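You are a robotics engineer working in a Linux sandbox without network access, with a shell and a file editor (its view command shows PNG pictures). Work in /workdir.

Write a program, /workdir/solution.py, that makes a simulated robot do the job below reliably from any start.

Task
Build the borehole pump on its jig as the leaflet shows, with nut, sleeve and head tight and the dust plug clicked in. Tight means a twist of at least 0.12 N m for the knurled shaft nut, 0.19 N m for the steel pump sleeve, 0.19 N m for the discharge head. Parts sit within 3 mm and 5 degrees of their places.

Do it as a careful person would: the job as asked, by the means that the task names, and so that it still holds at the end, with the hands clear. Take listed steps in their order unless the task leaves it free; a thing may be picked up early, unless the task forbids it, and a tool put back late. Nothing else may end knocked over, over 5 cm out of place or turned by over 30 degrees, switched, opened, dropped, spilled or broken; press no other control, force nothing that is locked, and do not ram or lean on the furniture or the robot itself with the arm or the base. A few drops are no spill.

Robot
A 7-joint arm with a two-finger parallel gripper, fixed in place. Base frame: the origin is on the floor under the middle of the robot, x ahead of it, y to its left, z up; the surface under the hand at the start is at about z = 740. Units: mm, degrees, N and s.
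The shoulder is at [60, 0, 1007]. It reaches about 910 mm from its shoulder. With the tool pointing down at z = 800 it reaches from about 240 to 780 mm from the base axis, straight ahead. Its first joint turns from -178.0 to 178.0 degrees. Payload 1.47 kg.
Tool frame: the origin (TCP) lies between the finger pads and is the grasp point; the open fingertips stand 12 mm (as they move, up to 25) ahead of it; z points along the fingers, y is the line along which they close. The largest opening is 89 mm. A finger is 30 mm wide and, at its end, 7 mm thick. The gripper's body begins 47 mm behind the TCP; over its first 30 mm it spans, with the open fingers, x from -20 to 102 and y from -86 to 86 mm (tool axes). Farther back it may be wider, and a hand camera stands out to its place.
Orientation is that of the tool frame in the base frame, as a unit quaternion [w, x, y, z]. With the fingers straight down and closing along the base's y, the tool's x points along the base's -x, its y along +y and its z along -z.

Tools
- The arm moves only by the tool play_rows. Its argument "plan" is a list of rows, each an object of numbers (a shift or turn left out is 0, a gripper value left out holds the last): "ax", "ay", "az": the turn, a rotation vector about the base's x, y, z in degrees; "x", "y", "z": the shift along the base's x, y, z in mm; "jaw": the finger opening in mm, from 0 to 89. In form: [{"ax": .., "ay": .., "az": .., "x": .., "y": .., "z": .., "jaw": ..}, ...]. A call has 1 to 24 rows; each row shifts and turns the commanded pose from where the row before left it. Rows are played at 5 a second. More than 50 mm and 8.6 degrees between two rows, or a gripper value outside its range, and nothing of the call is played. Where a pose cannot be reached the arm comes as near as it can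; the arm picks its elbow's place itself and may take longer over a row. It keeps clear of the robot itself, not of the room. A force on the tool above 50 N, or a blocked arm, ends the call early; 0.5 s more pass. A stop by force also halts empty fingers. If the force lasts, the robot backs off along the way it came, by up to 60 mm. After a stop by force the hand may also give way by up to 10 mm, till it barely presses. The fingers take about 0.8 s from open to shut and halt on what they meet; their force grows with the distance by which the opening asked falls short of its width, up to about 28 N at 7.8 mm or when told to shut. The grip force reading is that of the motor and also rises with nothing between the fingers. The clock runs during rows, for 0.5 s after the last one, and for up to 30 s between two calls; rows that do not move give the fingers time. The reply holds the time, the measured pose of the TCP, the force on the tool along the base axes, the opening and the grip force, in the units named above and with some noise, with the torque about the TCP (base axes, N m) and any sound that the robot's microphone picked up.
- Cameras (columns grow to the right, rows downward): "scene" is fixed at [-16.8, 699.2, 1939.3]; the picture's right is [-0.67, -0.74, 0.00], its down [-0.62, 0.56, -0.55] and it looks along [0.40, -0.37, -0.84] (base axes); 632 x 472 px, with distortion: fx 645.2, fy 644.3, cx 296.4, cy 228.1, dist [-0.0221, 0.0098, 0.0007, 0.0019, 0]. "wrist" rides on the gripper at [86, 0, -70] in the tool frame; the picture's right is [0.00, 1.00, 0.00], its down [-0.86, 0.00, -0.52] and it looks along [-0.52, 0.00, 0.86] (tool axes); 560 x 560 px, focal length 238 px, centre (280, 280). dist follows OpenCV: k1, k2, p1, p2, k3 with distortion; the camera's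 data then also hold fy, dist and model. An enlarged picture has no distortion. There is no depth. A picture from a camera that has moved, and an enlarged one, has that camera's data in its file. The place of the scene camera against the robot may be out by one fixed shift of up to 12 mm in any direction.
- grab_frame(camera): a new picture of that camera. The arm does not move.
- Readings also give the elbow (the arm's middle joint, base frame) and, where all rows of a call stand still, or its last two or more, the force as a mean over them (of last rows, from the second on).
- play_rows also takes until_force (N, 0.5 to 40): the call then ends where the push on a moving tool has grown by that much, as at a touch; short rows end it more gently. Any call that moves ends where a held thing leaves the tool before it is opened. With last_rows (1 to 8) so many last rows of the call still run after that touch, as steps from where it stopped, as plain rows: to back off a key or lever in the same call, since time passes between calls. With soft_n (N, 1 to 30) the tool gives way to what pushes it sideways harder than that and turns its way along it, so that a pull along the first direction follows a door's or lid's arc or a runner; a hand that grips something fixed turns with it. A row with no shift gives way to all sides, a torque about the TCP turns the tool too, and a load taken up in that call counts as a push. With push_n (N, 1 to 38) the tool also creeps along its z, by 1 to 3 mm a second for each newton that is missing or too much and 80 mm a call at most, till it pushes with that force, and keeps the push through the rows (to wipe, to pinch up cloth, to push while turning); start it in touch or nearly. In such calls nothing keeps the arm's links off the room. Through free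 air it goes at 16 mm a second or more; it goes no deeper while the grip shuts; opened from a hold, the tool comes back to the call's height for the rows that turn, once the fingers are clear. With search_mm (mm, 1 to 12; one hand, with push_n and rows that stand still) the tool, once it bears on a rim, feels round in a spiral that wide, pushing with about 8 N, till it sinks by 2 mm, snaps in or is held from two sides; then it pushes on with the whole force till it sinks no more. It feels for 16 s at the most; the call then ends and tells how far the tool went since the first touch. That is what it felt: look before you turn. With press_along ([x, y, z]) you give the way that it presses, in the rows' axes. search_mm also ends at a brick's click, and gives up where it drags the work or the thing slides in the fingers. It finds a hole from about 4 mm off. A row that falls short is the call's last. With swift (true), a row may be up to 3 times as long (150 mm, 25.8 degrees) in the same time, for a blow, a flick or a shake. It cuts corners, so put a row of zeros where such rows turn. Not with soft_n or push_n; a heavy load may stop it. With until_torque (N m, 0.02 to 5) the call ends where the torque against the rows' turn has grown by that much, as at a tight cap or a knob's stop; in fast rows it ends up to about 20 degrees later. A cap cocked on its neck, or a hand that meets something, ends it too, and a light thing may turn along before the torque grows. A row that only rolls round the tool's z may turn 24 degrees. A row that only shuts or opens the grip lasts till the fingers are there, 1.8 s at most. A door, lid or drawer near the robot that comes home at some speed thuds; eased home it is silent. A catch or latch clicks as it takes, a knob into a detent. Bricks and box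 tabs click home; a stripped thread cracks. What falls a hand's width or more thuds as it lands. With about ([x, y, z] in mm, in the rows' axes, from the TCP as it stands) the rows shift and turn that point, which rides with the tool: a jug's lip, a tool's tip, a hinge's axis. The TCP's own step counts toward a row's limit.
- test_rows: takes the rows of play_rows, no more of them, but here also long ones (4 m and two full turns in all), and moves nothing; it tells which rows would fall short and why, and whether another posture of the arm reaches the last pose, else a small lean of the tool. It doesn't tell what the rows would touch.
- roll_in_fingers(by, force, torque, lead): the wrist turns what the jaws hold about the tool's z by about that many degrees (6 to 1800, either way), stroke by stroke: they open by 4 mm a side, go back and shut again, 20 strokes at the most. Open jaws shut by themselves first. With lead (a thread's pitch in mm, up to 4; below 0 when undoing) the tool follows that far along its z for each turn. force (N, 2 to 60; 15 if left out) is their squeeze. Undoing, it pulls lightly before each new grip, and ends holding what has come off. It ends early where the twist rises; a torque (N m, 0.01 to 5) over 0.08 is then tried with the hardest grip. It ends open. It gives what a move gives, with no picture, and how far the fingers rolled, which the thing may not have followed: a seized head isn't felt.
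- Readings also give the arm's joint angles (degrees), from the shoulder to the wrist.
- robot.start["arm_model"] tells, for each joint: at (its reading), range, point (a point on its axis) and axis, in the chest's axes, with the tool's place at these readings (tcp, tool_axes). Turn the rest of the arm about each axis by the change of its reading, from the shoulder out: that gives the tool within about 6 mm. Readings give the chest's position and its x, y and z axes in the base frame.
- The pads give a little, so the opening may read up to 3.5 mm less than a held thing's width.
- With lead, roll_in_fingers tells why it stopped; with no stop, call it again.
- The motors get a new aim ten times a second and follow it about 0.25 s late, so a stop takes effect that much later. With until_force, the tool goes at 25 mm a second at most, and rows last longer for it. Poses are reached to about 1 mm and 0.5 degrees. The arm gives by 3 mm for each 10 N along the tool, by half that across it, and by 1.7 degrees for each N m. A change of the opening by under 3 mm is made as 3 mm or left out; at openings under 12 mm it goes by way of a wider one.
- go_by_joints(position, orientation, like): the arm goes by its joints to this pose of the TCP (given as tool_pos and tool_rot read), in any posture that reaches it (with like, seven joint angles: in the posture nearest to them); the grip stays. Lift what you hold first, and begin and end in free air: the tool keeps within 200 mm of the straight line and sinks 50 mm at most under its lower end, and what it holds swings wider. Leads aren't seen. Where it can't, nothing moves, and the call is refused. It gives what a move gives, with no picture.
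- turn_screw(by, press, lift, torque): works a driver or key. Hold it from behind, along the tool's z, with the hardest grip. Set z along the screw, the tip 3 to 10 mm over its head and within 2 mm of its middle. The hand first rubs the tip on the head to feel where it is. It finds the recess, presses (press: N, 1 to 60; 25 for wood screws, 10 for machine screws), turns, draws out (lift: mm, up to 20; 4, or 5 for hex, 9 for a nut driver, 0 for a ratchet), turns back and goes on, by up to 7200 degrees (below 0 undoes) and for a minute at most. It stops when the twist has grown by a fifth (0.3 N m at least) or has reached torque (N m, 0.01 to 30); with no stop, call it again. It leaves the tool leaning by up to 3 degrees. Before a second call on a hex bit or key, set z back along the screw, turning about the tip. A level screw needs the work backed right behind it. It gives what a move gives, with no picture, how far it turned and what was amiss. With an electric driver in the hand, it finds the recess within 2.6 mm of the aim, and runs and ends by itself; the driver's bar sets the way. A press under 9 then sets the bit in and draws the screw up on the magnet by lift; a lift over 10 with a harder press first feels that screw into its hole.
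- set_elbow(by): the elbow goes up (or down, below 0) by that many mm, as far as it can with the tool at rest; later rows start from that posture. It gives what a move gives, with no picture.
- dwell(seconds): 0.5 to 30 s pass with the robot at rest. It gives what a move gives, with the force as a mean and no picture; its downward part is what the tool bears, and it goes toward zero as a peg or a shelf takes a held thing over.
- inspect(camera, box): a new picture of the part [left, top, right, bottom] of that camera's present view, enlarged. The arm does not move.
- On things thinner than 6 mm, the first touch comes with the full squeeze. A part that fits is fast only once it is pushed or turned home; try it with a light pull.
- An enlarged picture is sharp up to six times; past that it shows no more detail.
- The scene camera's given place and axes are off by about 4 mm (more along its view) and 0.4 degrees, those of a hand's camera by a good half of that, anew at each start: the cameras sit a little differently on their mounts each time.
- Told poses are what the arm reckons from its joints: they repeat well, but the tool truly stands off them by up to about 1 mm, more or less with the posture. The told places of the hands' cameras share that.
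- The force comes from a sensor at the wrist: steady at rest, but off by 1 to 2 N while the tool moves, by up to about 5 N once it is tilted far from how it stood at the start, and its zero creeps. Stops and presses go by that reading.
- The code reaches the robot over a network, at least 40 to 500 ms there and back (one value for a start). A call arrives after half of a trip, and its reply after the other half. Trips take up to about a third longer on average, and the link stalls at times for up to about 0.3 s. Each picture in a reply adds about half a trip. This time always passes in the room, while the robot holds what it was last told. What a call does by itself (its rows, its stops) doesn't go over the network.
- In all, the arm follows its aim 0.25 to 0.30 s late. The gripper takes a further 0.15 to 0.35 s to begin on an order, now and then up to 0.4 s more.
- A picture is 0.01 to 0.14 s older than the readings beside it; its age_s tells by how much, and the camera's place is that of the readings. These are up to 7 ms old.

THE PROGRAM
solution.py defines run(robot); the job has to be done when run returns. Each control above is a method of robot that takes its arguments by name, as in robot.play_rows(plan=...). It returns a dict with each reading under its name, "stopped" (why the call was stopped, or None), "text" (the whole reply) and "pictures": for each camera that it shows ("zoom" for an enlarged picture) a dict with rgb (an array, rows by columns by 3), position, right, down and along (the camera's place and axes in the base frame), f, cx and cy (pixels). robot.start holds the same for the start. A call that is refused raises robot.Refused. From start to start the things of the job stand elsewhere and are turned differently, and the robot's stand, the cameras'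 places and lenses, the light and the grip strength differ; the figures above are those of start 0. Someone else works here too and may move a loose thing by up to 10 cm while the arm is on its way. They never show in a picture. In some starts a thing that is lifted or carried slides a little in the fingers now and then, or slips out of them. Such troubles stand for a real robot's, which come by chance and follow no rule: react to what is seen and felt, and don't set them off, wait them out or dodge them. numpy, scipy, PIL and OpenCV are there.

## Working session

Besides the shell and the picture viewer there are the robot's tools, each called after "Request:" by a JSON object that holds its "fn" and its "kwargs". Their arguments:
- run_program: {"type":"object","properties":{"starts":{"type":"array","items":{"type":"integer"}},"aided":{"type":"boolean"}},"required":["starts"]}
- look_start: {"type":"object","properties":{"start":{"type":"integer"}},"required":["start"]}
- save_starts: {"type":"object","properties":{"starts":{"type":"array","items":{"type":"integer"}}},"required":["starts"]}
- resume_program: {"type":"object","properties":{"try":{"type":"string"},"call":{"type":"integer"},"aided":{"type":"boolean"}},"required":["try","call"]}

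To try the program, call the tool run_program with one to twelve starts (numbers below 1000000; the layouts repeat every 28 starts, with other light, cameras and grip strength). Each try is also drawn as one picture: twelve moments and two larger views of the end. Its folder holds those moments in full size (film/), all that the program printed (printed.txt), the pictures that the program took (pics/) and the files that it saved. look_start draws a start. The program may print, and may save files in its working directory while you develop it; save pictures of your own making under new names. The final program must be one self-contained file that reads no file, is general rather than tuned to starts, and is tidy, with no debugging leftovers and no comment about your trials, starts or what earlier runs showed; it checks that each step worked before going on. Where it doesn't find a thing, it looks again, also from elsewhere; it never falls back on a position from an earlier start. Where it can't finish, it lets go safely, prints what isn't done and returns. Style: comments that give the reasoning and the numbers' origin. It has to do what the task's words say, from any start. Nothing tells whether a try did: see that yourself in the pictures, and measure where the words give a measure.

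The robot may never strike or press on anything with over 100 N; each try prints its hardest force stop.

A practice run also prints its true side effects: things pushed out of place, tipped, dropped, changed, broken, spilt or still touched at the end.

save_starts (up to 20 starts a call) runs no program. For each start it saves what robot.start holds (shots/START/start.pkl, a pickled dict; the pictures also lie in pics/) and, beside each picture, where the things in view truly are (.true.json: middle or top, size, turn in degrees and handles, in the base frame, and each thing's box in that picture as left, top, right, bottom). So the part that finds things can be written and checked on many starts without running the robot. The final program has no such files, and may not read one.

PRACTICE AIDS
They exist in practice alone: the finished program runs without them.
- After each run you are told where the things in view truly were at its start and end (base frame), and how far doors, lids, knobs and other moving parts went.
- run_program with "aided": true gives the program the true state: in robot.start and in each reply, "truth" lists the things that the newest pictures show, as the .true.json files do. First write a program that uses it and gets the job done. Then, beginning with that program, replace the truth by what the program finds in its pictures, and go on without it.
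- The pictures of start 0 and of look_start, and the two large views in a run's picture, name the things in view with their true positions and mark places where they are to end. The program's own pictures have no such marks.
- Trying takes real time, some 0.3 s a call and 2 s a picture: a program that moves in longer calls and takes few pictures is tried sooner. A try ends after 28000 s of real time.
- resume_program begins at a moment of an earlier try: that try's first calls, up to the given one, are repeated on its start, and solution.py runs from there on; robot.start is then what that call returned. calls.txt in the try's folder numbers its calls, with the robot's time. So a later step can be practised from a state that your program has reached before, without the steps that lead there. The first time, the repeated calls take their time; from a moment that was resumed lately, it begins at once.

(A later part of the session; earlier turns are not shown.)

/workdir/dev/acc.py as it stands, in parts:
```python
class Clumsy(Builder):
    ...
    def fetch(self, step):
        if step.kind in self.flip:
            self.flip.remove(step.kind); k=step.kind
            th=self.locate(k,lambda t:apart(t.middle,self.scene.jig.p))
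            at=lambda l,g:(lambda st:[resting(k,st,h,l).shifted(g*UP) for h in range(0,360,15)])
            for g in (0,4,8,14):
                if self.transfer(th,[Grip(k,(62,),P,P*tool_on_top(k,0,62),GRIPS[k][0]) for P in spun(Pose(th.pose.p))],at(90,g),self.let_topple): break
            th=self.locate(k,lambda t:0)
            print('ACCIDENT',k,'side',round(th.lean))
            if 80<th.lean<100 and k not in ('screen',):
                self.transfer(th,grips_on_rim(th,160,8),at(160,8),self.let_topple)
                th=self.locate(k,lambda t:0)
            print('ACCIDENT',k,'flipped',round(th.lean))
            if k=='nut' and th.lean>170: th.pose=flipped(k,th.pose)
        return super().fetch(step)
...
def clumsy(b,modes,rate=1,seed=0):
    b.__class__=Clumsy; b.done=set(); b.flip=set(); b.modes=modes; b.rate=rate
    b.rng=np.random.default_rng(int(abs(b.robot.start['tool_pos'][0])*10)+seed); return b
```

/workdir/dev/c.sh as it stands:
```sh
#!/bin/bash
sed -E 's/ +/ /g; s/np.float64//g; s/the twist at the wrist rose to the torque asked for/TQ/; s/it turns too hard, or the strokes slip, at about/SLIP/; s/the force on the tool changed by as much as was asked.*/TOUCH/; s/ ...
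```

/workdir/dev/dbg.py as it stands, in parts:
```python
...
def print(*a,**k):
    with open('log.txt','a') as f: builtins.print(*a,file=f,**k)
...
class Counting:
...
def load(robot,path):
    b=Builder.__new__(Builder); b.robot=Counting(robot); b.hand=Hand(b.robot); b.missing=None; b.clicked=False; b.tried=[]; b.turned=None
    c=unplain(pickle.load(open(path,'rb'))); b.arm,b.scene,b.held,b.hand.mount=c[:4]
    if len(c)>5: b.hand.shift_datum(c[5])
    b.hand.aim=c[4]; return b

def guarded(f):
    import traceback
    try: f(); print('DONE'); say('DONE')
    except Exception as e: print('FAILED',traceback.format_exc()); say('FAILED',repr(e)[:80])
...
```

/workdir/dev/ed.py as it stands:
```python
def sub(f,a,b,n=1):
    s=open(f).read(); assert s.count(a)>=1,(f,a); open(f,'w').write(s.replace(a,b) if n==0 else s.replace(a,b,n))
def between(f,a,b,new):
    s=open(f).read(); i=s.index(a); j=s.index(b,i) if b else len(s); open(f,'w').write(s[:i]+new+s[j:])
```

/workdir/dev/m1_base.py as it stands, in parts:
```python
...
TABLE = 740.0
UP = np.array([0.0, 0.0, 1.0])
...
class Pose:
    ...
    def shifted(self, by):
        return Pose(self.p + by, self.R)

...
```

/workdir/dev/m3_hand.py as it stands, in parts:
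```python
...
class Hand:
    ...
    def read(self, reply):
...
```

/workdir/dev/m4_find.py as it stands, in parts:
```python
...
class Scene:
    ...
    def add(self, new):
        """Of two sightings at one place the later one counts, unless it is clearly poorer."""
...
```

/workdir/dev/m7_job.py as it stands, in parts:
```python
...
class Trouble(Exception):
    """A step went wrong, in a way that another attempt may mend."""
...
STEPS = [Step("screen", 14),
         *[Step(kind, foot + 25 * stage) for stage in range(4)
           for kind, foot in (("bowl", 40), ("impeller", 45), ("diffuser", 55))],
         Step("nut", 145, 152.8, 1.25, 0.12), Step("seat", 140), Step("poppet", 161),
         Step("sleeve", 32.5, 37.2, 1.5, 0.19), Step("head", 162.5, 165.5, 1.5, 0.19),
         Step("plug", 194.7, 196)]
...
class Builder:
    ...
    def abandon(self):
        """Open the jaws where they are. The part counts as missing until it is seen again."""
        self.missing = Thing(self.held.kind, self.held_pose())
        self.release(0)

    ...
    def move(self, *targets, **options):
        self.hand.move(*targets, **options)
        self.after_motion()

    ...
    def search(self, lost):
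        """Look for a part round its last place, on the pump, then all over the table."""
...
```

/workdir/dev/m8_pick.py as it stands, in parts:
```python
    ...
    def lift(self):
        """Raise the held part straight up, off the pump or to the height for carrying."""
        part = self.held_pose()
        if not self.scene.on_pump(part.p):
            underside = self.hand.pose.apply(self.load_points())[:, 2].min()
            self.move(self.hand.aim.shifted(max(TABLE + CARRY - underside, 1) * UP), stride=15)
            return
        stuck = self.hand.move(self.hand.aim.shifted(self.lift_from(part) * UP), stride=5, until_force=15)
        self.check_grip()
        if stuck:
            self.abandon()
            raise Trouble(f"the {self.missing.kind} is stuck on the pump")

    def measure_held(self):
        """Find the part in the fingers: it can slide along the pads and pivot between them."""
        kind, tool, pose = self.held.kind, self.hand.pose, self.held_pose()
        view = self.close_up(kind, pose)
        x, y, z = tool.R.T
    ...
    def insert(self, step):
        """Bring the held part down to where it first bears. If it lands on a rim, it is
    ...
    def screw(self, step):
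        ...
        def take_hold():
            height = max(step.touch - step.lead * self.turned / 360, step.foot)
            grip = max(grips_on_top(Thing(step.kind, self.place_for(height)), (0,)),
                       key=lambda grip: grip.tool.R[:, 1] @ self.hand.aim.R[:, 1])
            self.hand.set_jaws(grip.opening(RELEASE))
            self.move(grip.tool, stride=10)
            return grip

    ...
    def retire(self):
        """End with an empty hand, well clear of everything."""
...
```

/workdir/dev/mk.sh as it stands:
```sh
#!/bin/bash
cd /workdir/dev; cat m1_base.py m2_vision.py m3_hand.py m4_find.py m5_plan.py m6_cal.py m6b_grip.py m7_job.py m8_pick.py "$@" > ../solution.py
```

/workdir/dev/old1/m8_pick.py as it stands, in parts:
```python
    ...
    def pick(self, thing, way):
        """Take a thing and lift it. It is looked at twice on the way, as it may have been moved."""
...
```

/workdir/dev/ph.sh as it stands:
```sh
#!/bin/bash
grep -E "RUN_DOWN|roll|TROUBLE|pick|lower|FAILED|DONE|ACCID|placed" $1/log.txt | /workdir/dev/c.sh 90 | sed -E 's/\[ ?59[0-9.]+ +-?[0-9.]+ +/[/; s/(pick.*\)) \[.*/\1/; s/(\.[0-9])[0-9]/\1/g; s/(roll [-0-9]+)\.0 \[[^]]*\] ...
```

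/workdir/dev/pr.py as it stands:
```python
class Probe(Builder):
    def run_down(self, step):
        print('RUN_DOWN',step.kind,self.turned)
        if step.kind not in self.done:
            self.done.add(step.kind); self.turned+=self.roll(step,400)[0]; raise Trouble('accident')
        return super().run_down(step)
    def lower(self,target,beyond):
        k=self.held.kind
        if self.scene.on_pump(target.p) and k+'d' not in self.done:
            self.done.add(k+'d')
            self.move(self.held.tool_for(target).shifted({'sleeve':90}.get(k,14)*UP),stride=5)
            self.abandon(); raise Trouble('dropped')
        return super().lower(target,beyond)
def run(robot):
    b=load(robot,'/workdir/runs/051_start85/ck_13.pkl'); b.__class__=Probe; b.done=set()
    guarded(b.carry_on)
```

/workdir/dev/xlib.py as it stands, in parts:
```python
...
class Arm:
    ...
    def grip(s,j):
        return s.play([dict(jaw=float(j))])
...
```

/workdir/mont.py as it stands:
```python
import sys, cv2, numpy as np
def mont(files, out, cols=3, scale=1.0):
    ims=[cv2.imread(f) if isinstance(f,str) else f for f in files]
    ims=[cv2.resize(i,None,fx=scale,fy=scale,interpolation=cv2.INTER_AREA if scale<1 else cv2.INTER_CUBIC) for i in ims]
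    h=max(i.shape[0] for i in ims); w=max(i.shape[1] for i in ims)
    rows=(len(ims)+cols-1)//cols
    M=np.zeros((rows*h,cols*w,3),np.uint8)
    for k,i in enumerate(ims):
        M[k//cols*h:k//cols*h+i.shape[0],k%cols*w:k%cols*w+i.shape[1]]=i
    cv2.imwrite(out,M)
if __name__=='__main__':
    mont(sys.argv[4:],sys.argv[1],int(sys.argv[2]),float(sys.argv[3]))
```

```bash
cd /workdir/dev; ./ph.sh ../runs/053_start85
```

```text
 pick nut [537.4 170.0 740. ] 0 (0,);TROUBLE 15 dropped; pick nut [892.4] 0 (0,); lower [-0.2 0.0 0.2 ];RUN_DOWN nut 0; roll 400;TROUBLE 43 accident;RUN_DOWN nut 400.0; roll 1010; roll 900; roll 134 TQ; roll 1 TQ; pick seat [ 497.4 -172.2 740. ] 0 (0,);TROUBLE 67 dropped; pick poppet [757.5 -45.2 740. ] 0 (0,);TROUBLE 93 dropped; pick sleeve [ 631.6 -373.4 770. ] 90 (-10, 60);TROUBLE 110 the sleeve is not where it was; pick sleeve [ 637.8 -326.3 770. ] 90 (0, 60); lower [ 0.0 0.2 -0.0]; pick sleeve [ 646.2 -201.8 740. ] 0 (0,);TROUBLE 163 dropped; pick sleeve [772.5] 1 (0,);TROUBLE 185 the sleeve is stuck on the pump; pick sleeve [772.1 ] 1 (0,); lower [ 1.2 -0.3 0.3];RUN_DOWN sleeve 0; roll 400;TROUBLE 218 accident;RUN_DOWN sleeve 400.0; roll 658 TQ; roll 1 TQ; pick head [ 367.7 -366.3 740. ] 0 (0,);TROUBLE 242 dropped; pick head [904.2] 0 (0,);TROUBLE 265 the head is stuck on the pump; pick head [904.3] 0 (0,);TROUBLE 289 the head is stuck on the pump; pick head [904.0] 0 (0,);TROUBLE 313 the head is stuck on the pump; pick head [904.3] 0 (0,);TROUBLE 338 the head is stuck on the pump; pick head [904.6] 0 (0,);TROUBLE 362 the head is stuck on the pump; pick head [904.2 ] 0 (0,);TROUBLE 387 the head is stuck on the pump; pick head [904.6 ] 0 (0,);TROUBLE 411 the head is stuck on the pump; pick head [904.5] 0 (0,);TROUBLE 437 the head is stuck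 on the pump; pick head [904.3] 0 (0,);TROUBLE 462 the head is stuck on the pump; pick head [904.8] 0 (0,);TROUBLE 488 the head is stuck on the pump; pick head [904.3] 0 (0,);TROUBLE 513 the head is stuck on the pump;FAILED Traceback (most recent call last):; try: f(); print('DONE'); say('DONE');
```

```bash
cd /workdir/dev; cat > /tmp/e.py <<'E'
import sys; sys.path.insert(0,'/workdir/dev')
from ed import *
sub('m8_pick.py','''            self.abandon()
            raise Trouble(f"the {self.missing.kind} is stuck on the pump")
''','''            self.abandon()
            step = STEPS[len(self.scene.fitted)]
            if step.lead and step.kind == self.missing.kind and part.p[2] < TABLE + step.touch + 5:
                # It has caught its thread, so it can be screwed on from there.
                self.turned = 0
            raise Trouble(f"the {self.missing.kind} is stuck on the pump")
''')
sub('m8_pick.py','''            self.move(grip.tool, stride=10)
''','''            above = max(self.hand.aim.p[2] - grip.tool.p[2], 0)
            self.move(grip.tool.shifted(above * UP), grip.tool, stride=10)
''')
E
python3 /tmp/e.py; ./mk.sh dbg.py pr.py
```

```text
(no output)
```

Request:
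{"fn": "resume_program", "kwargs": {"try": "051_start85", "call": 358}}

```text
start 85: the program ran to its end; ended at 1413 s after 313 calls; force stops 0; side effects: none; picture: runs/054_start85/film.png
truly, at the start (base frame, mm): suction screen middle [870.0, -152.0, 749.0], turned -10.0 degrees; stage bowl middle [494.0, 46.0, 749.0], turned 113.0 degrees; stage impeller middle [607.0, 304.0, 752.0], turned -60.0 degrees; stage diffuser middle [712.0, 42.0, 747.0], turned -23.0 degrees; stage bowl middle [746.0, 125.0, 749.0], turned -178.0 degrees; stage impeller middle [499.0, 325.0, 752.0], turned 25.0 degrees; stage diffuser middle [416.0, 296.0, 747.0], turned 69.0 degrees; stage bowl middle [763.0, 491.0, 749.0], turned -118.0 degrees; stage impeller middle [298.0, 403.0, 752.0], turned -46.0 degrees; stage diffuser middle [683.0, 351.0, 747.0], turned 94.0 degrees; stage bowl middle [395.0, 155.0, 749.0], turned 62.0 degrees; stage impeller middle [623.0, 223.0, 752.0], turned 23.0 degrees; stage diffuser middle [667.0, 524.0, 747.0], turned -123.0 degrees; valve seat middle [498.0, -171.0, 755.0], turned -136.0 degrees; valve poppet middle [758.0, -44.0, 752.0], turned -73.0 degrees; knurled shaft nut middle [539.0, 171.0, 746.0], turned 82.0 degrees
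truly, at the end (base frame, mm): suction screen middle [595.0, 49.0, 763.0], turned -29.0 degrees; steel pump sleeve middle [595.0, 50.0, 839.0], turned -74.0 degrees; discharge head middle [595.0, 50.0, 922.0], turned 49.0 degrees; red dust plug middle [595.0, 50.0, 943.0], turned 37.0 degrees; leaflet middle [953.0, 205.0, 873.0], turned -85.0 degrees
DONE
```

```bash
cd /workdir/dev; ./ph.sh ../runs/054_start85
```

```text
 pick nut [537.4 170.0 740. ] 0 (0,);TROUBLE 15 dropped; pick nut [892.1] 0 (0,);TROUBLE 35 the nut is stuck on the pump;RUN_DOWN nut 0; roll 400;TROUBLE 39 accident;RUN_DOWN nut 400.0; roll 1020; roll 900; roll 110 TQ; roll 128 TQ; roll 77 TQ; pick seat [ 497.5 -172.1 740. ] 0 (0,);TROUBLE 64 dropped; pick poppet [757.3 -44.9 740. ] 0 (0,);TROUBLE 90 dropped; pick sleeve [ 631.6 -373.4 770. ] 90 (-10, 60);TROUBLE 107 the sleeve is not where it was; pick sleeve [ 637.8 -326.4 770. ] 90 (0, 60); lower [0.2 0.0 0.5]; pick sleeve [ 646.2 -201.8 740. ] 0 (0,);TROUBLE 161 dropped; pick sleeve [773. ] 0 (0,); lower [ 0.5 -0.1 44.1]; lower [-0.3 -0.2 0.7];RUN_DOWN sleeve 0; roll 25 TQ;TROUBLE 197 accident;RUN_DOWN sleeve 25.0; roll 1 TQ; roll 971 TQ; roll 1 TQ; pick head [ 367.6 -366.1 740. ] 0 (0,);TROUBLE 226 dropped; pick head [904.4] 0 (0,);TROUBLE 249 the head is stuck on the pump;RUN_DOWN head 0; roll 400;TROUBLE 253 accident;RUN_DOWN head 400.0; roll 323 TQ; roll 1 TQ; pick plug [631.4 -37.7 740. ] 0 (35,);TROUBLE 275 dropped; pick plug [934.7] 1 (0,); lower [ 0.6 0.1 -0.8]; plug placed 0.5 [1.2 0.3 0.5] 0.2;DONE;
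```

```bash
cd /workdir/dev; cat > pr.py <<'E'
def run(robot):
    b=clumsy(Builder(Counting(robot)),['late','any','late'],0.4)
    guarded(b.build); b.retire()
E
./mk.sh dbg.py acc.py pr.py
```

```text
(no output)
```

Request:
{"fn": "run_program", "kwargs": {"starts": [88,89,90,91]}}

```text
start 88: the program ran to its end; ended at 4250 s after 2624 calls; force stops 0; side effects: none; picture: runs/055_start88/film.png
truly, at the start (base frame, mm): suction screen middle [479.0, -10.0, 749.0], turned 125.0 degrees; stage bowl middle [597.0, 370.0, 749.0], turned 0.0 degrees; stage impeller middle [544.0, -153.0, 752.0], turned 56.0 degrees; stage diffuser middle [687.0, -31.0, 747.0], turned -144.0 degrees; stage bowl middle [464.0, 161.0, 749.0], turned 152.0 degrees; stage impeller middle [493.0, 408.0, 752.0], turned -101.0 degrees; stage diffuser middle [610.0, 70.0, 747.0], turned -5.0 degrees; stage bowl middle [319.0, 225.0, 749.0], turned -76.0 degrees; stage impeller middle [741.0, 87.0, 752.0], turned 16.0 degrees; stage diffuser middle [604.0, 257.0, 747.0], turned 0.0 degrees; stage bowl middle [419.0, 292.0, 749.0], turned 6.0 degrees; stage impeller middle [668.0, 181.0, 752.0], turned -118.0 degrees; stage diffuser middle [684.0, 344.0, 747.0], turned 51.0 degrees; valve seat middle [778.0, -247.0, 755.0], turned 79.0 degrees; valve poppet middle [689.0, -172.0, 752.0], turned -144.0 degrees; knurled shaft nut middle [666.0, -464.0, 746.0], turned 129.0 degrees
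truly, at the end (base frame, mm): suction screen middle [595.0, -51.0, 763.0], turned 126.0 degrees; stage bowl middle [597.0, 370.0, 749.0], turned 0.0 degrees; stage impeller middle [595.0, -50.0, 798.0], turned 96.0 degrees; stage diffuser middle [472.0, 157.0, 747.0], turned -21.0 degrees; stage bowl middle [595.0, -50.0, 789.0], turned 152.0 degrees; stage impeller middle [493.0, 408.0, 752.0], turned -101.0 degrees; stage diffuser middle [596.0, -50.0, 802.0], turned 43.0 degrees; stage bowl middle [319.0, 225.0, 749.0], turned -76.0 degrees; stage impeller middle [562.0, 23.0, 754.0], turned -153.0 degrees; stage diffuser middle [599.0, 271.0, 747.0], turned 9.0 degrees; stage bowl middle [595.0, -50.0, 814.0], turned -32.0 degrees; stage impeller middle [669.0, 181.0, 752.0], turned -119.0 degrees; stage diffuser middle [684.0, 344.0, 747.0], turned 51.0 degrees; valve seat middle [778.0, -247.0, 755.0], turned 79.0 degrees; valve poppet middle [689.0, -172.0, 752.0], turned -144.0 degrees; knurled shaft nut middle [666.0, -464.0, 746.0], turned 129.0 degrees
FAILED Trouble('the impeller is out of reach')

start 89: the program ran to its end; ended at 1432 s after 725 calls; force stops 0; side effects: none; picture: runs/055_start89/film.png
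truly, at the start (base frame, mm): suction screen middle [488.0, -201.0, 749.0], turned 157.0 degrees; stage bowl middle [769.0, 284.0, 749.0], turned -17.0 degrees; stage impeller middle [682.0, -16.0, 752.0], turned -4.0 degrees; stage diffuser middle [767.0, -154.0, 747.0], turned -111.0 degrees; stage bowl middle [565.0, 201.0, 749.0], turned -11.0 degrees; stage impeller middle [422.0, 59.0, 752.0], turned -10.0 degrees; stage diffuser middle [643.0, 95.0, 747.0], turned -21.0 degrees; stage bowl middle [352.0, 229.0, 749.0], turned 129.0 degrees; stage impeller middle [444.0, 149.0, 752.0], turned -122.0 degrees; stage diffuser middle [683.0, 302.0, 747.0], turned -115.0 degrees; stage bowl middle [529.0, 321.0, 749.0], turned -152.0 degrees; stage impeller middle [509.0, 413.0, 752.0], turned 147.0 degrees; stage diffuser middle [691.0, 511.0, 747.0], turned -34.0 degrees; valve seat middle [735.0, -347.0, 755.0], turned -149.0 degrees; valve poppet middle [668.0, -232.0, 752.0], turned -66.0 degrees; knurled shaft nut middle [601.0, -115.0, 746.0], turned 153.0 degrees
truly, at the end (base frame, mm): suction screen middle [595.0, -1.0, 763.0], turned 161.0 degrees; steel pump sleeve middle [595.0, 0.0, 839.0], turned -99.0 degrees; discharge head middle [595.0, 0.0, 922.0], turned 44.0 degrees; red dust plug middle [595.0, 0.0, 943.0], turned 29.0 degrees
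DONE

start 90: the program ran to its end; ended at 1707 s after 1094 calls; force stops 0; side effects: bh diffuser1 on the floor; picture: runs/055_start90/film.png
truly, at the start (base frame, mm): suction screen middle [695.0, -489.0, 749.0], turned 139.0 degrees; stage bowl middle [618.0, 192.0, 749.0], turned 86.0 degrees; stage impeller middle [358.0, -72.0, 752.0], turned -170.0 degrees; stage diffuser middle [390.0, 68.0, 747.0], turned 49.0 degrees; stage bowl middle [516.0, 269.0, 749.0], turned 153.0 degrees; stage impeller middle [360.0, 270.0, 752.0], turned 161.0 degrees; stage diffuser middle [492.0, 80.0, 747.0], turned -124.0 degrees; stage bowl middle [528.0, 366.0, 749.0], turned -25.0 degrees; stage impeller middle [679.0, -46.0, 752.0], turned 148.0 degrees; stage diffuser middle [737.0, 229.0, 747.0], turned -33.0 degrees; stage bowl middle [519.0, 454.0, 749.0], turned -76.0 degrees; stage impeller middle [600.0, 278.0, 752.0], turned -76.0 degrees; stage diffuser middle [689.0, 324.0, 747.0], turned 157.0 degrees; valve seat middle [446.0, -330.0, 755.0], turned 114.0 degrees; valve poppet middle [421.0, -107.0, 752.0], turned -19.0 degrees; knurled shaft nut middle [686.0, -179.0, 746.0], turned -90.0 degrees
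truly, at the end (base frame, mm): suction screen middle [595.0, -50.0, 763.0], turned 117.0 degrees; stage bowl middle [802.0, 42.0, 749.0], turned 30.0 degrees; stage impeller middle [358.0, -73.0, 752.0], turned -170.0 degrees; stage diffuser middle [390.0, 68.0, 747.0], turned 49.0 degrees; stage bowl middle [595.0, -50.0, 789.0], turned 108.0 degrees; stage impeller middle [360.0, 270.0, 752.0], turned 161.0 degrees; stage bowl middle [595.0, -51.0, 804.0], turned -94.0 degrees; stage impeller middle [595.0, -50.0, 797.0], turned 149.0 degrees; stage diffuser middle [737.0, 229.0, 747.0], turned -33.0 degrees; stage bowl middle [499.0, 169.0, 749.0], turned -149.0 degrees; stage impeller middle [600.0, 278.0, 752.0], turned -76.0 degrees; stage diffuser middle [689.0, 324.0, 747.0], turned 157.0 degrees; valve seat middle [446.0, -330.0, 755.0], turned 114.0 degrees; valve poppet middle [421.0, -107.0, 752.0], turned -19.0 degrees; knurled shaft nut middle [686.0, -179.0, 746.0], turned -90.0 degrees; steel pump sleeve middle [775.0, -272.0, 770.0], turned -151.0 degrees
FAILED Trouble('the bowl does not go on')

start 91: the program ran to its end; ended at 2920 s after 2006 calls; force stops 0; side effects: bh plug on the floor; picture: runs/055_start91/film.png
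truly, at the start (base frame, mm): suction screen middle [385.0, -76.0, 749.0], turned 38.0 degrees; stage bowl middle [432.0, 191.0, 749.0], turned -16.0 degrees; stage impeller middle [610.0, 364.0, 752.0], turned -118.0 degrees; stage diffuser middle [530.0, 504.0, 747.0], turned 58.0 degrees; stage bowl middle [619.0, 552.0, 749.0], turned 119.0 degrees; stage impeller middle [596.0, 132.0, 752.0], turned 168.0 degrees; stage diffuser middle [699.0, 258.0, 747.0], turned 36.0 degrees; stage bowl middle [429.0, 56.0, 749.0], turned 110.0 degrees; stage impeller middle [396.0, 379.0, 752.0], turned -134.0 degrees; stage diffuser middle [518.0, 376.0, 747.0], turned 68.0 degrees; stage bowl middle [681.0, 150.0, 749.0], turned -8.0 degrees; stage impeller middle [682.0, 438.0, 752.0], turned 179.0 degrees; stage diffuser middle [277.0, 196.0, 747.0], turned -39.0 degrees; valve seat middle [391.0, -236.0, 755.0], turned -175.0 degrees; valve poppet middle [633.0, -226.0, 752.0], turned -56.0 degrees; knurled shaft nut middle [682.0, 36.0, 746.0], turned -98.0 degrees
truly, at the end (base frame, mm): suction screen middle [595.0, 51.0, 763.0], turned 168.0 degrees; valve seat middle [594.0, 50.0, 894.0], turned -56.0 degrees; valve poppet middle [594.0, 49.0, 913.0], turned 56.0 degrees; steel pump sleeve middle [595.0, 50.0, 839.0], turned -64.0 degrees; discharge head middle [595.0, 50.0, 922.0], turned 43.0 degrees
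FAILED Trouble('a plug is not to be found')
```

```bash
cd /workdir/dev; for d in ../runs/055_*; do echo "== $d"; grep -E "ACCID|TROUBLE|FAILED|DONE" $d/log.txt | grep -v "accident$" | ./c.sh 80 | sed -E 's/(\.[0-9])[0-9]//g; s/ACCIDENT/\nA/; s/TROUBLE/T/; s/call //' | tr '\n' ';' | sed 's/;A/\nA/g; s/;;*/;/g' | cut -c1-300; echo; done
```

```text
== ../runs/055_start88

A 3 diffuser late 183 [ 1 18 166] 0;
A 4 bowl late 263 [-92 34 167] 0;
A 5 impeller late 316 [ 23 74 167] 0;T 537 the impeller is out of reach;T 747 the impeller is out of reach;T 953 the impeller is out of reach;T 1158 the impeller is out of reach;T 1370 the impeller is out of reach;T 1578 the impeller is out of reach;T 1783 the impeller is out of reach;T 1992 the imp

== ../runs/055_start89
T 101 the bowl slipped out of the fingers;
A 3 diffuser late 174 [ 21.7 52 166.3 ] 0;
A 4 bowl any 227 [-95.4 58 78.8 ] 0;
A 5 impeller any 280 [-106 26 66.4 ] 0;
A 6 diffuser any 327 [ 0 0 166] 0;
A 8 impeller late 374 [-51 25 166] 0;
A 9 diffuser any 419 [ 30 105 137.9 ] 0;
A 12 diffuser late 515 [-15 36 166.9 ] 0;DONE;

== ../runs/055_start90

A 1 bowl late 101 [ 35 71 166] 0;T 123 the bowl is not where it was;T 145 the jaws did not close on the bowl;T 221 a bowl is not to be found;
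A 3 diffuser late 279 [-19 0 166] 0;
A 4 bowl late 323 [ -9 58 166] 0;T 414 a bowl is not to be found;T 436 the bowl is not seen to be home;T 512 a bowl is not to be found;T 585 the bowl does not go on;T 656 the bowl does not go on;T 727 the bowl does not go on;T 798 the bowl does not go on;T 870 the bowl does not go on;T 942 the bowl 

== ../runs/055_start91

A 0 screen late 79 [-77 -9 166] 0;
A 4 bowl late 198 [-95 -3 167.2 ] 0;
A 5 impeller any 251 [ 3 197 44] 0;
A 7 bowl late 325 [-43 99 154] 0;
A 10 bowl late 424 [ 4 109 156.1 ] 0;T 501 the diffuser slipped out of the fingers;
A 14 seat late 577 [-36.2 -16 166.7 ] 0;
A 15 poppet late 661 [ 8 -57 178.9 ] 0;T 772 the sleeve was upside down;T 787 the sleeve slipped out of the fingers;T 832 the sleeve was upside down;
A 16 sleeve any 887 [-60 90 184.3 ] 0;T 903 the sleeve is not where it was;T 918 the sleeve is not where it was;
A 17 head any 1008 [ -2 -20 194.9 ] 0;T 1142 a plug is not to be found;T 1219 a plug is not to be found;T 1296 a plug is not to be found;T 1373 a plug is not to be found;T 1450 a plug is not to be found;T 1527 a plug is not to be found;T 1604 a plug is not to be found;T 1681 a plug is not to be foun
```

```bash
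cd /workdir; cat > /tmp/sl.py <<'E'
import glob,re,collections,numpy as np
seen=set(); n=0; runs=0; per=collections.Counter()
for f in sorted(glob.glob('runs/*/log.txt')):
    L=open(f).read().split('\n'); st=f.split('start')[1].split('/')[0]
    if not any(l.startswith('cal') for l in L): continue
    jig=[l for l in L if l.startswith('cal')][0]; jig=np.array(re.findall(r'\[([^]]*)\]',jig)[2].split(),float)
    runs+=1; pick=None; k=0
    for i,l in enumerate(L):
        if l.startswith('  pick'): pick=l; k+=1
        if 'slipped out' in l and l.startswith('TROUBLE'):
            prev=L[i-1]
            m=re.search(r'\[([^]]*)\] [\d.]+$',prev) if prev.startswith('  !!') else None
            pp=np.array(re.findall(r'\[([^]]*)\]',pick)[0].split(),float)
            kind=pick.split()[1]
            if m:
                p=np.array(m[1].split(),float); s='%s#%d %s d%d j%d z%d'%(st,k,kind[:4],np.hypot(*(p-pp)[:2]),np.hypot(*(p-jig)[:2]),p[2]-740)
            else: s='%s#%d %s ?'%(st,k,kind[:4])
            if (st,k,kind) not in seen: seen.add((st,k,kind)); print(s,end='; ')
print(runs)
E
python3 /tmp/sl.py
```

```text
2#7 diff d244 j18 z257; 2#11 diff d0 j417 z271; 31#15 seat d0 j202 z85; 29#14 diff d162 j322 z77; 29#20 slee d118 j179 z172; 29#21 slee d1 j214 z181; 32#15 nut d249 j0 z192; 32#12 impe d72 j399 z84; 32#25 head ?; 33#3 bowl d8 j239 z85; 33#27 nut ?; 33#28 nut d1 j1 z209; 33#29 nut ?; 60#13 impe d151 j323 z83; 59#22 slee d75 j253 z86; 63#6 impe d58 j258 z83; 63#11 diff d349 j0 z194; 67#5 bowl d82 j266 z142; 68#22 slee d97 j150 z170; 84#23 plug d326 j140 z77; 86#12 impe d256 j163 z83; 86#13 impe d75 j136 z83; 87#23 head d0 j310 z72; 89#2 bowl d6 j209 z77; 91#18 diff d347 j111 z85; 91#29 slee d6 j243 z64; 39
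```

```bash
cd /workdir/dev; sed -n '/ACCIDENT 3/,/^CK 4/p' ../runs/055_start90/log.txt | ./c.sh 170 | head -12; echo; sed -n '/ACCIDENT 5/,/out of reach/p' ../runs/055_start88/log.txt | grep -vE "sight|held|carry|lower" | ./c.sh 170 | head -14;  sed -n '/ACCIDENT 1/,/^CK 2/p' ../runs/055_start90/log.txt | grep -v "patches \[\]" | ./c.sh 150 | head -24
```

```text
ACCIDENT 3 diffuser late call 279 [-19.66 0.72 166.01] 0
TROUBLE 280 accident
 !! 457.0 thud, thud None [577.6 -41.8 966.95] 62.0
 patches []
 #30 diffuser examine [595.06 -50.21 853. ] [(0.47, 5), (0.45, 32), (0.43, 19), (0.41, 18), (0.4, 32), (0.39, 22)] [593.95 -51.81 783.57]
 #31 diffuser examine [595.06 -50.21 853. ] [(0.47, 5), (0.45, 32), (0.43, 19), (0.41, 18), (0.4, 32), (0.39, 22)] [593.95 -51.81 783.57]
 #32 diffuser examine [595.06 -50.21 853. ] [(0.47, 5), (0.45, 32), (0.43, 19), (0.41, 18), (0.4, 32), (0.39, 22)] [593.95 -51.81 783.57]
 pick diffuser [593.57 -52.32 787.86] 19 (58,) [-95. -6. -75.]
 #33 diffuser sight 0.4 [0.73 1.42 0. ]
 #34 diffuser sight 0.31 [2.68 3.48 0. ]
 carry 0 4 [ 2. 0. -2. -0. 1. -1. -1.]
 #35 diffuser held 0.34 0.34 [ 1.61 -1.43 1.08] [ 4.54 -1.37 -0.06]

ACCIDENT 5 impeller late call 316 [ 23.59 74.56 167.18] 0
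 !! 503.3 thud None [618.7 34.7 946.47] 27.6
TROUBLE 317 accident
 patches [(array([557.18, 30.95]), array([34.03, 46.44, 1.01, 0.36, 0.34, -0.02]))]
 #46 impeller examine [557.18 30.95 755. ] [(0.6, 127), (0.59, 127), (0.37, 137), (0.37, 137), (0.37, 136), (0.36, 136)] [557.78 33.08 760.68]
 #47 impeller examine [557.18 30.95 755. ] [(0.6, 127), (0.59, 127), (0.37, 137), (0.37, 137), (0.37, 136), (0.36, 136)] [557.78 33.08 760.68]
 #48 impeller examine [557.18 30.95 755. ] [(0.6, 127), (0.59, 127), (0.37, 137), (0.37, 137), (0.37, 136), (0.36, 136)] [557.78 33.08 760.68]
 pick diffuser [686.69 -30.69 740. ] 0 (0,) [3. 0. 0.]
 pick diffuser [470.78 157.68 740. ] 0 (-20,) [-1. 0. 20.]
 pick diffuser [470.78 157.68 740. ] 0 (-20,) [29. -0. 20.]
 pick diffuser [470.78 157.68 740. ] 0 (-20,) [-31. 0. 20.]
 pick diffuser [470.78 157.68 740. ] 0 (-20,) [59. 0. 20.]
 pick diffuser [470.78 157.68 740. ] 0 (-20,) [-61. 0. 20.]
 pick diffuser [470.78 157.68 740. ] 0 (-20,) [89. 0. 20.]
ACCIDENT 1 bowl late call 101 [ 35.51 71.38 166.49] 0
 !! 154.5 thud None [630.8 26.4 939.55] 62.0
TROUBLE 102 accident
 #7 bowl examine [595.06 -50.21 848. ] [(0.53, 1), (0.53, 4), (0.53, 3), (0.53, 3), (0.53, 3), (0.52, 2)] [593.96 -50.84 765.24]
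 #8 bowl examine [595.06 -50.21 848. ] [(0.53, 1), (0.53, 4), (0.53, 3), (0.53, 3), (0.53, 3), (0.52, 2)] [593.96 -50.84 765.24]
 #9 bowl examine [595.06 -50.21 848. ] [(0.53, 1), (0.53, 4), (0.53, 3), (0.53, 3), (0.53, 3), (0.52, 2)] [593.96 -50.84 765.24]
 pick bowl [595.2 -49.35 777.71] 10 (58,) [ 85. 3. -67.]
 #10 bowl sight 0.4 [-1.25 -3.72 0. ]
 #11 bowl sight 0.29 [1.62 4.05 0. ]
TROUBLE 123 the bowl is not where it was
 #12 bowl examine [595.06 -50.21 848. ] [(0.52, 2), (0.52, 4), (0.52, 3), (0.52, 3), (0.52, 3), (0.52, 3)] [593.96 -50.55 764.69]
 #13 bowl examine [595.06 -50.21 848. ] [(0.52, 2), (0.52, 4), (0.52, 3), (0.52, 3), (0.52, 3), (0.52, 3)] [593.96 -50.55 764.69]
 #14 bowl examine [595.06 -50.21 848. ] [(0.52, 2), (0.52, 4), (0.52, 3), (0.52, 3), (0.52, 3), (0.52, 3)] [593.96 -50.55 764.69]
 pick bowl [595.12 -48.79 777.87] 10 (62,) [-106. -5. -53.]
 #15 bowl sight 0.44 [ 0.92 -0.12 0. ]
 #16 bowl sight 0.35 [-0.78 -0.79 0. ]
TROUBLE 145 the jaws did not close on the bowl
 #17 bowl examine [595.06 -50.21 848. ] [(0.53, 2), (0.53, 4), (0.53, 4), (0.52, 4), (0.52, 4), (0.52, 4)] [593.97 -51.07 764.72]
 #18 bowl examine [595.06 -50.21 848. ] [(0.53, 2), (0.53, 4), (0.53, 4), (0.52, 4), (0.52, 4), (0.52, 4)] [593.97 -51.07 764.72]
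 #19 bowl examine [595.06 -50.21 848. ] [(0.53, 2), (0.53, 4), (0.53, 4), (0.52, 4), (0.52, 4), (0.52, 4)] [593.97 -51.07 764.72]
TROUBLE 221 a bowl is not to be found
 pick bowl [515.95 268.29 740. ] 0 (53,) [-91. 0. -53.]
 #20 bowl sight 0.6 [0.19 0.23 0. ]
 #21 bowl sight 0.56 [-0.19 -0.26 0. ]
```

```bash
cd /workdir; sed -n '/ACCIDENT 1/,/^CK 2/p' runs/055_start90/log.txt | grep  "patches" | grep -v "\[\]" | dev/c.sh 200 | head -5; ls runs/055_start90/film | tail -3; python3 - <<'E'
import glob,json,numpy as np
# pictures that look at the place
best=[]
for f in sorted(glob.glob('/workdir/runs/055_start90/pics/*.json')):
    j=json.load(open(f))
    if 'position' not in j: continue
    p=np.array(j['position']); n=int(f.split('/')[-1].split('_')[0])
    if np.hypot(p[0]-802,p[1]-42)<110 and p[2]>1080: best.append((f.split('/')[-1],p.round()))
print(best[:8])
E
```

```text
09_1169s.png
10_1440s.png
11_1707s.png
[('072_zoom.json', array([ 803.,  103., 1149.])), ('192_zoom.json', array([ 766.,  -52., 1149.])), ('253_zoom.json', array([ 809.,   46., 1110.])), ('400_zoom.json', array([ 756.,    9., 1149.])), ('432_zoom.json', array([ 805.,  -68., 1190.])), ('459_zoom.json', array([ 808.,   47., 1109.])), ('503_zoom.json', array([ 766.,  -51., 1150.])), ('562_zoom.json', array([ 808.,   47., 1110.]))]
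```

```bash
cd /workdir; R=runs/055_start90/pics; python3 mont.py /tmp/m.png 3 0.6 $R/072_zoom.png $R/253_zoom.png $R/459_zoom.png
```

```text
(no output)
```

View /tmp/m.png

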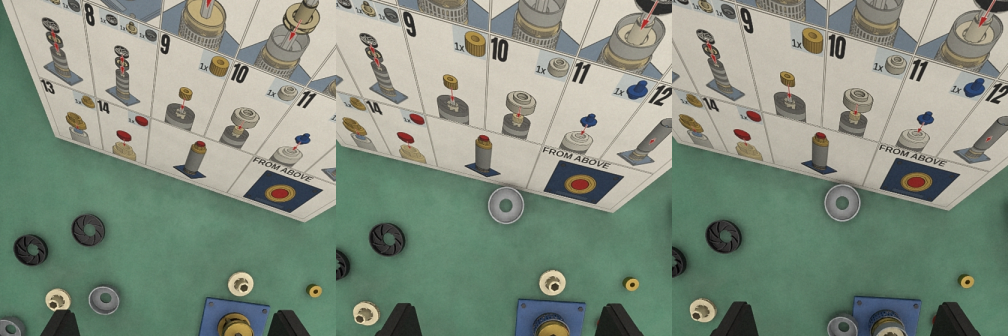

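```bash
cd /workdir/dev; sed -n 1,75p m2_vision.py; sed -n 25,92p m4_find.py
```

```text
# --------------------------------------------------------------------------------------
# Pictures
# --------------------------------------------------------------------------------------

CAMERA_TILT = 31.2      # the wrist camera looks across the tool's z by this angle
CAMERA = Pose(vec(86, 0, -70), turn([0, -CAMERA_TILT, 0]) @ turn([0, 0, 90]))
WRIST_F, WRIST_SIZE, MAX_ZOOM = 238.4, 560, 6


def mount_pose(error):
    """The camera's true frame in its told one, from three shifts and three turns."""
    return Pose(np.asarray(error[:3], float), turn(error[3:6]))


class View:
    """A wrist picture with the camera's corrected pose and the hand's pose and opening."""

    def __init__(self, picture, datum, mount, opening):
        u, _, vt = np.linalg.svd(np.column_stack([picture[k] for k in ("right", "down", "along")]))
        self.told = Pose(vec(*picture["position"]) - datum, u @ vt)
        self.camera = self.told * mount
        self.tool = self.told * CAMERA.inverse()
        self.opening = opening
        self.take(picture["rgb"], picture["f"], vec(picture["cx"], picture["cy"]))

    def take(self, rgb, f, centre):
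        self.rgb, self.f, self.centre = rgb, f, centre - 0.5
        # The square root evens out the edge contrast of dark and bright parts.
        self.soft = cv2.GaussianBlur(np.sqrt(rgb.astype(np.float32) / 255), (0, 0), 1.0)

    def coarse(self, scale=0.4):
        """A smaller copy, in which a fit finds its edges from farther off."""
        small = copy.copy(self)
        small.take(cv2.resize(self.rgb, None, fx=scale, fy=scale, interpolation=cv2.INTER_AREA),
                   self.f * scale, (self.centre + 0.5) * scale)
        return small

    def project(self, points):
        local = (np.asarray(points) - self.camera.p) @ self.camera.R
        return self.centre + self.f * local[..., :2] / np.maximum(local[..., 2:], 1e-3)

    def on_plane(self, pixels, height):
        """Where the rays of these pixels meet a level plane."""
        rays = np.c_[(np.reshape(pixels, (-1, 2)) - self.centre) / self.f,
                     np.ones(np.size(pixels) // 2)] @ self.camera.R.T
        return self.camera.p + rays * (height - self.camera.p[2]) / np.minimum(rays[:, 2:], -0.05)

    def sample(self, image, pixels):
        grid = np.asarray(pixels, np.float32)
        return cv2.remap(image, grid[..., 0], grid[..., 1], cv2.INTER_LINEAR,
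                         borderMode=cv2.BORDER_REPLICATE)

    def shows(self, points, margin=2.0):
        """Which points lie in the picture and are not hidden by the hand."""
        pixels = self.project(points)
        seen = np.all((pixels > margin) & (pixels < self.rgb.shape[0] - 1 - margin), axis=-1)
        to_tool = self.tool.inverse()
        eye = to_tool.apply(self.camera.p)
        rays = to_tool.apply(points) - eye
        rays = np.where(np.abs(rays) < 1e-9, 1e-9, rays)
        for low, high in hand_boxes(self.opening)[:7]:
            a, b = (low - eye) / rays, (high - eye) / rays
            enter, leave = np.minimum(a, b).max(-1), np.maximum(a, b).min(-1)
            seen &= ~((enter < leave) & (enter < 1) & (leave > 0))
        return seen


def hand_boxes(opening):
    """The hand as boxes (low corner, high corner) in the tool frame, from its side view.
    The first seven can come into the wrist camera's view."""
    tip, half = finger_tip(opening), opening / 2
    boxes = []
    for inner, outer, width, back, front in ((0, 7, 16, 42, 0),         # finger plate
                                             (7, 14, 8, 42, 7),         # its mount
                                             (0, 42, 16, 100, 42)):     # links

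@dataclass(eq=False)
class Thing:
    """Something loose. An "unknown" one is only known by its blob's length and width."""
    kind: str
    pose: Pose
    score: float = 0.0
    size: tuple = (0.0, 0.0)

    @property
    def middle(self):
        return self.pose.p if self.kind == "unknown" else self.pose.apply(centre_of(self.kind))

    @property
    def lean(self):
        return lean_of(self.pose.axis)

    @property
    def flat(self):
        """Upright or upside down, so that it looks the same from all round."""
        return abs(self.lean - 90) > 84

    def hull(self):
        return self.pose.apply(hull_points(self.kind))


def table_tint(view):
    """The picture as log ratios to the table's colour, which cancels light and colour cast."""
    logs = np.log(cv2.GaussianBlur(view.rgb.astype(np.float32), (0, 0), 0.8) + 6)
    green = logs[..., 1] - (logs[..., 0] + logs[..., 2]) / 2
    return logs - np.median(logs[green >= 0.6 * np.percentile(green, 90)], axis=0)


def foreign_pixels(tint):
    """Pixels that are not bare table: off its hue, or on an edge, since steel mirrors green.
    A grey thing is off by 0.3, and the table's own mottling stays under half the limits."""
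    hue = np.hypot(tint[..., 0] - tint[..., 1], tint[..., 2] - tint[..., 1])
    edges = cv2.morphologyEx(tint[..., 1], cv2.MORPH_GRADIENT, np.ones((3, 3), np.uint8))
    return (hue > 0.2) | (edges > 0.22)


def grown(mask, pixels):
    return cv2.dilate(mask.astype(np.uint8), np.ones((2 * pixels + 1,) * 2, np.uint8)) > 0


def box_corners(low, high):
    return np.stack(np.meshgrid(*zip(low, high)), -1).reshape(-1, 3)


def hulls(point_sets):
    """The mask that the convex hulls of some sets of pixels cover."""
    mask = np.zeros((WRIST_SIZE, WRIST_SIZE), np.uint8)
    for pixels in filter(len, point_sets):
        cv2.fillConvexPoly(mask, cv2.convexHull(np.round(np.clip(pixels, -2e4, 2e4)).astype(np.int32)), 1)
    return mask > 0


def silhouette(view, solids):
    """The pixels that some convex solids, each given by its corners, cover."""
    return hulls([view.project(corners) for corners in solids])


def rectangle_round(view, mask, height):
    """Middle, width, length and heading of the smallest rectangle round a mask's pixels."""
    hull = cv2.convexHull(np.argwhere(mask)[:, ::-1].astype(np.int32))
    outline = view.on_plane(hull, height)[:, :2].astype(np.float32)
    middle, (a, b), heading = cv2.minAreaRect(outline)
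    return vec(*middle, TABLE), min(a, b), max(a, b), heading + (90 if b > a else 0)
```

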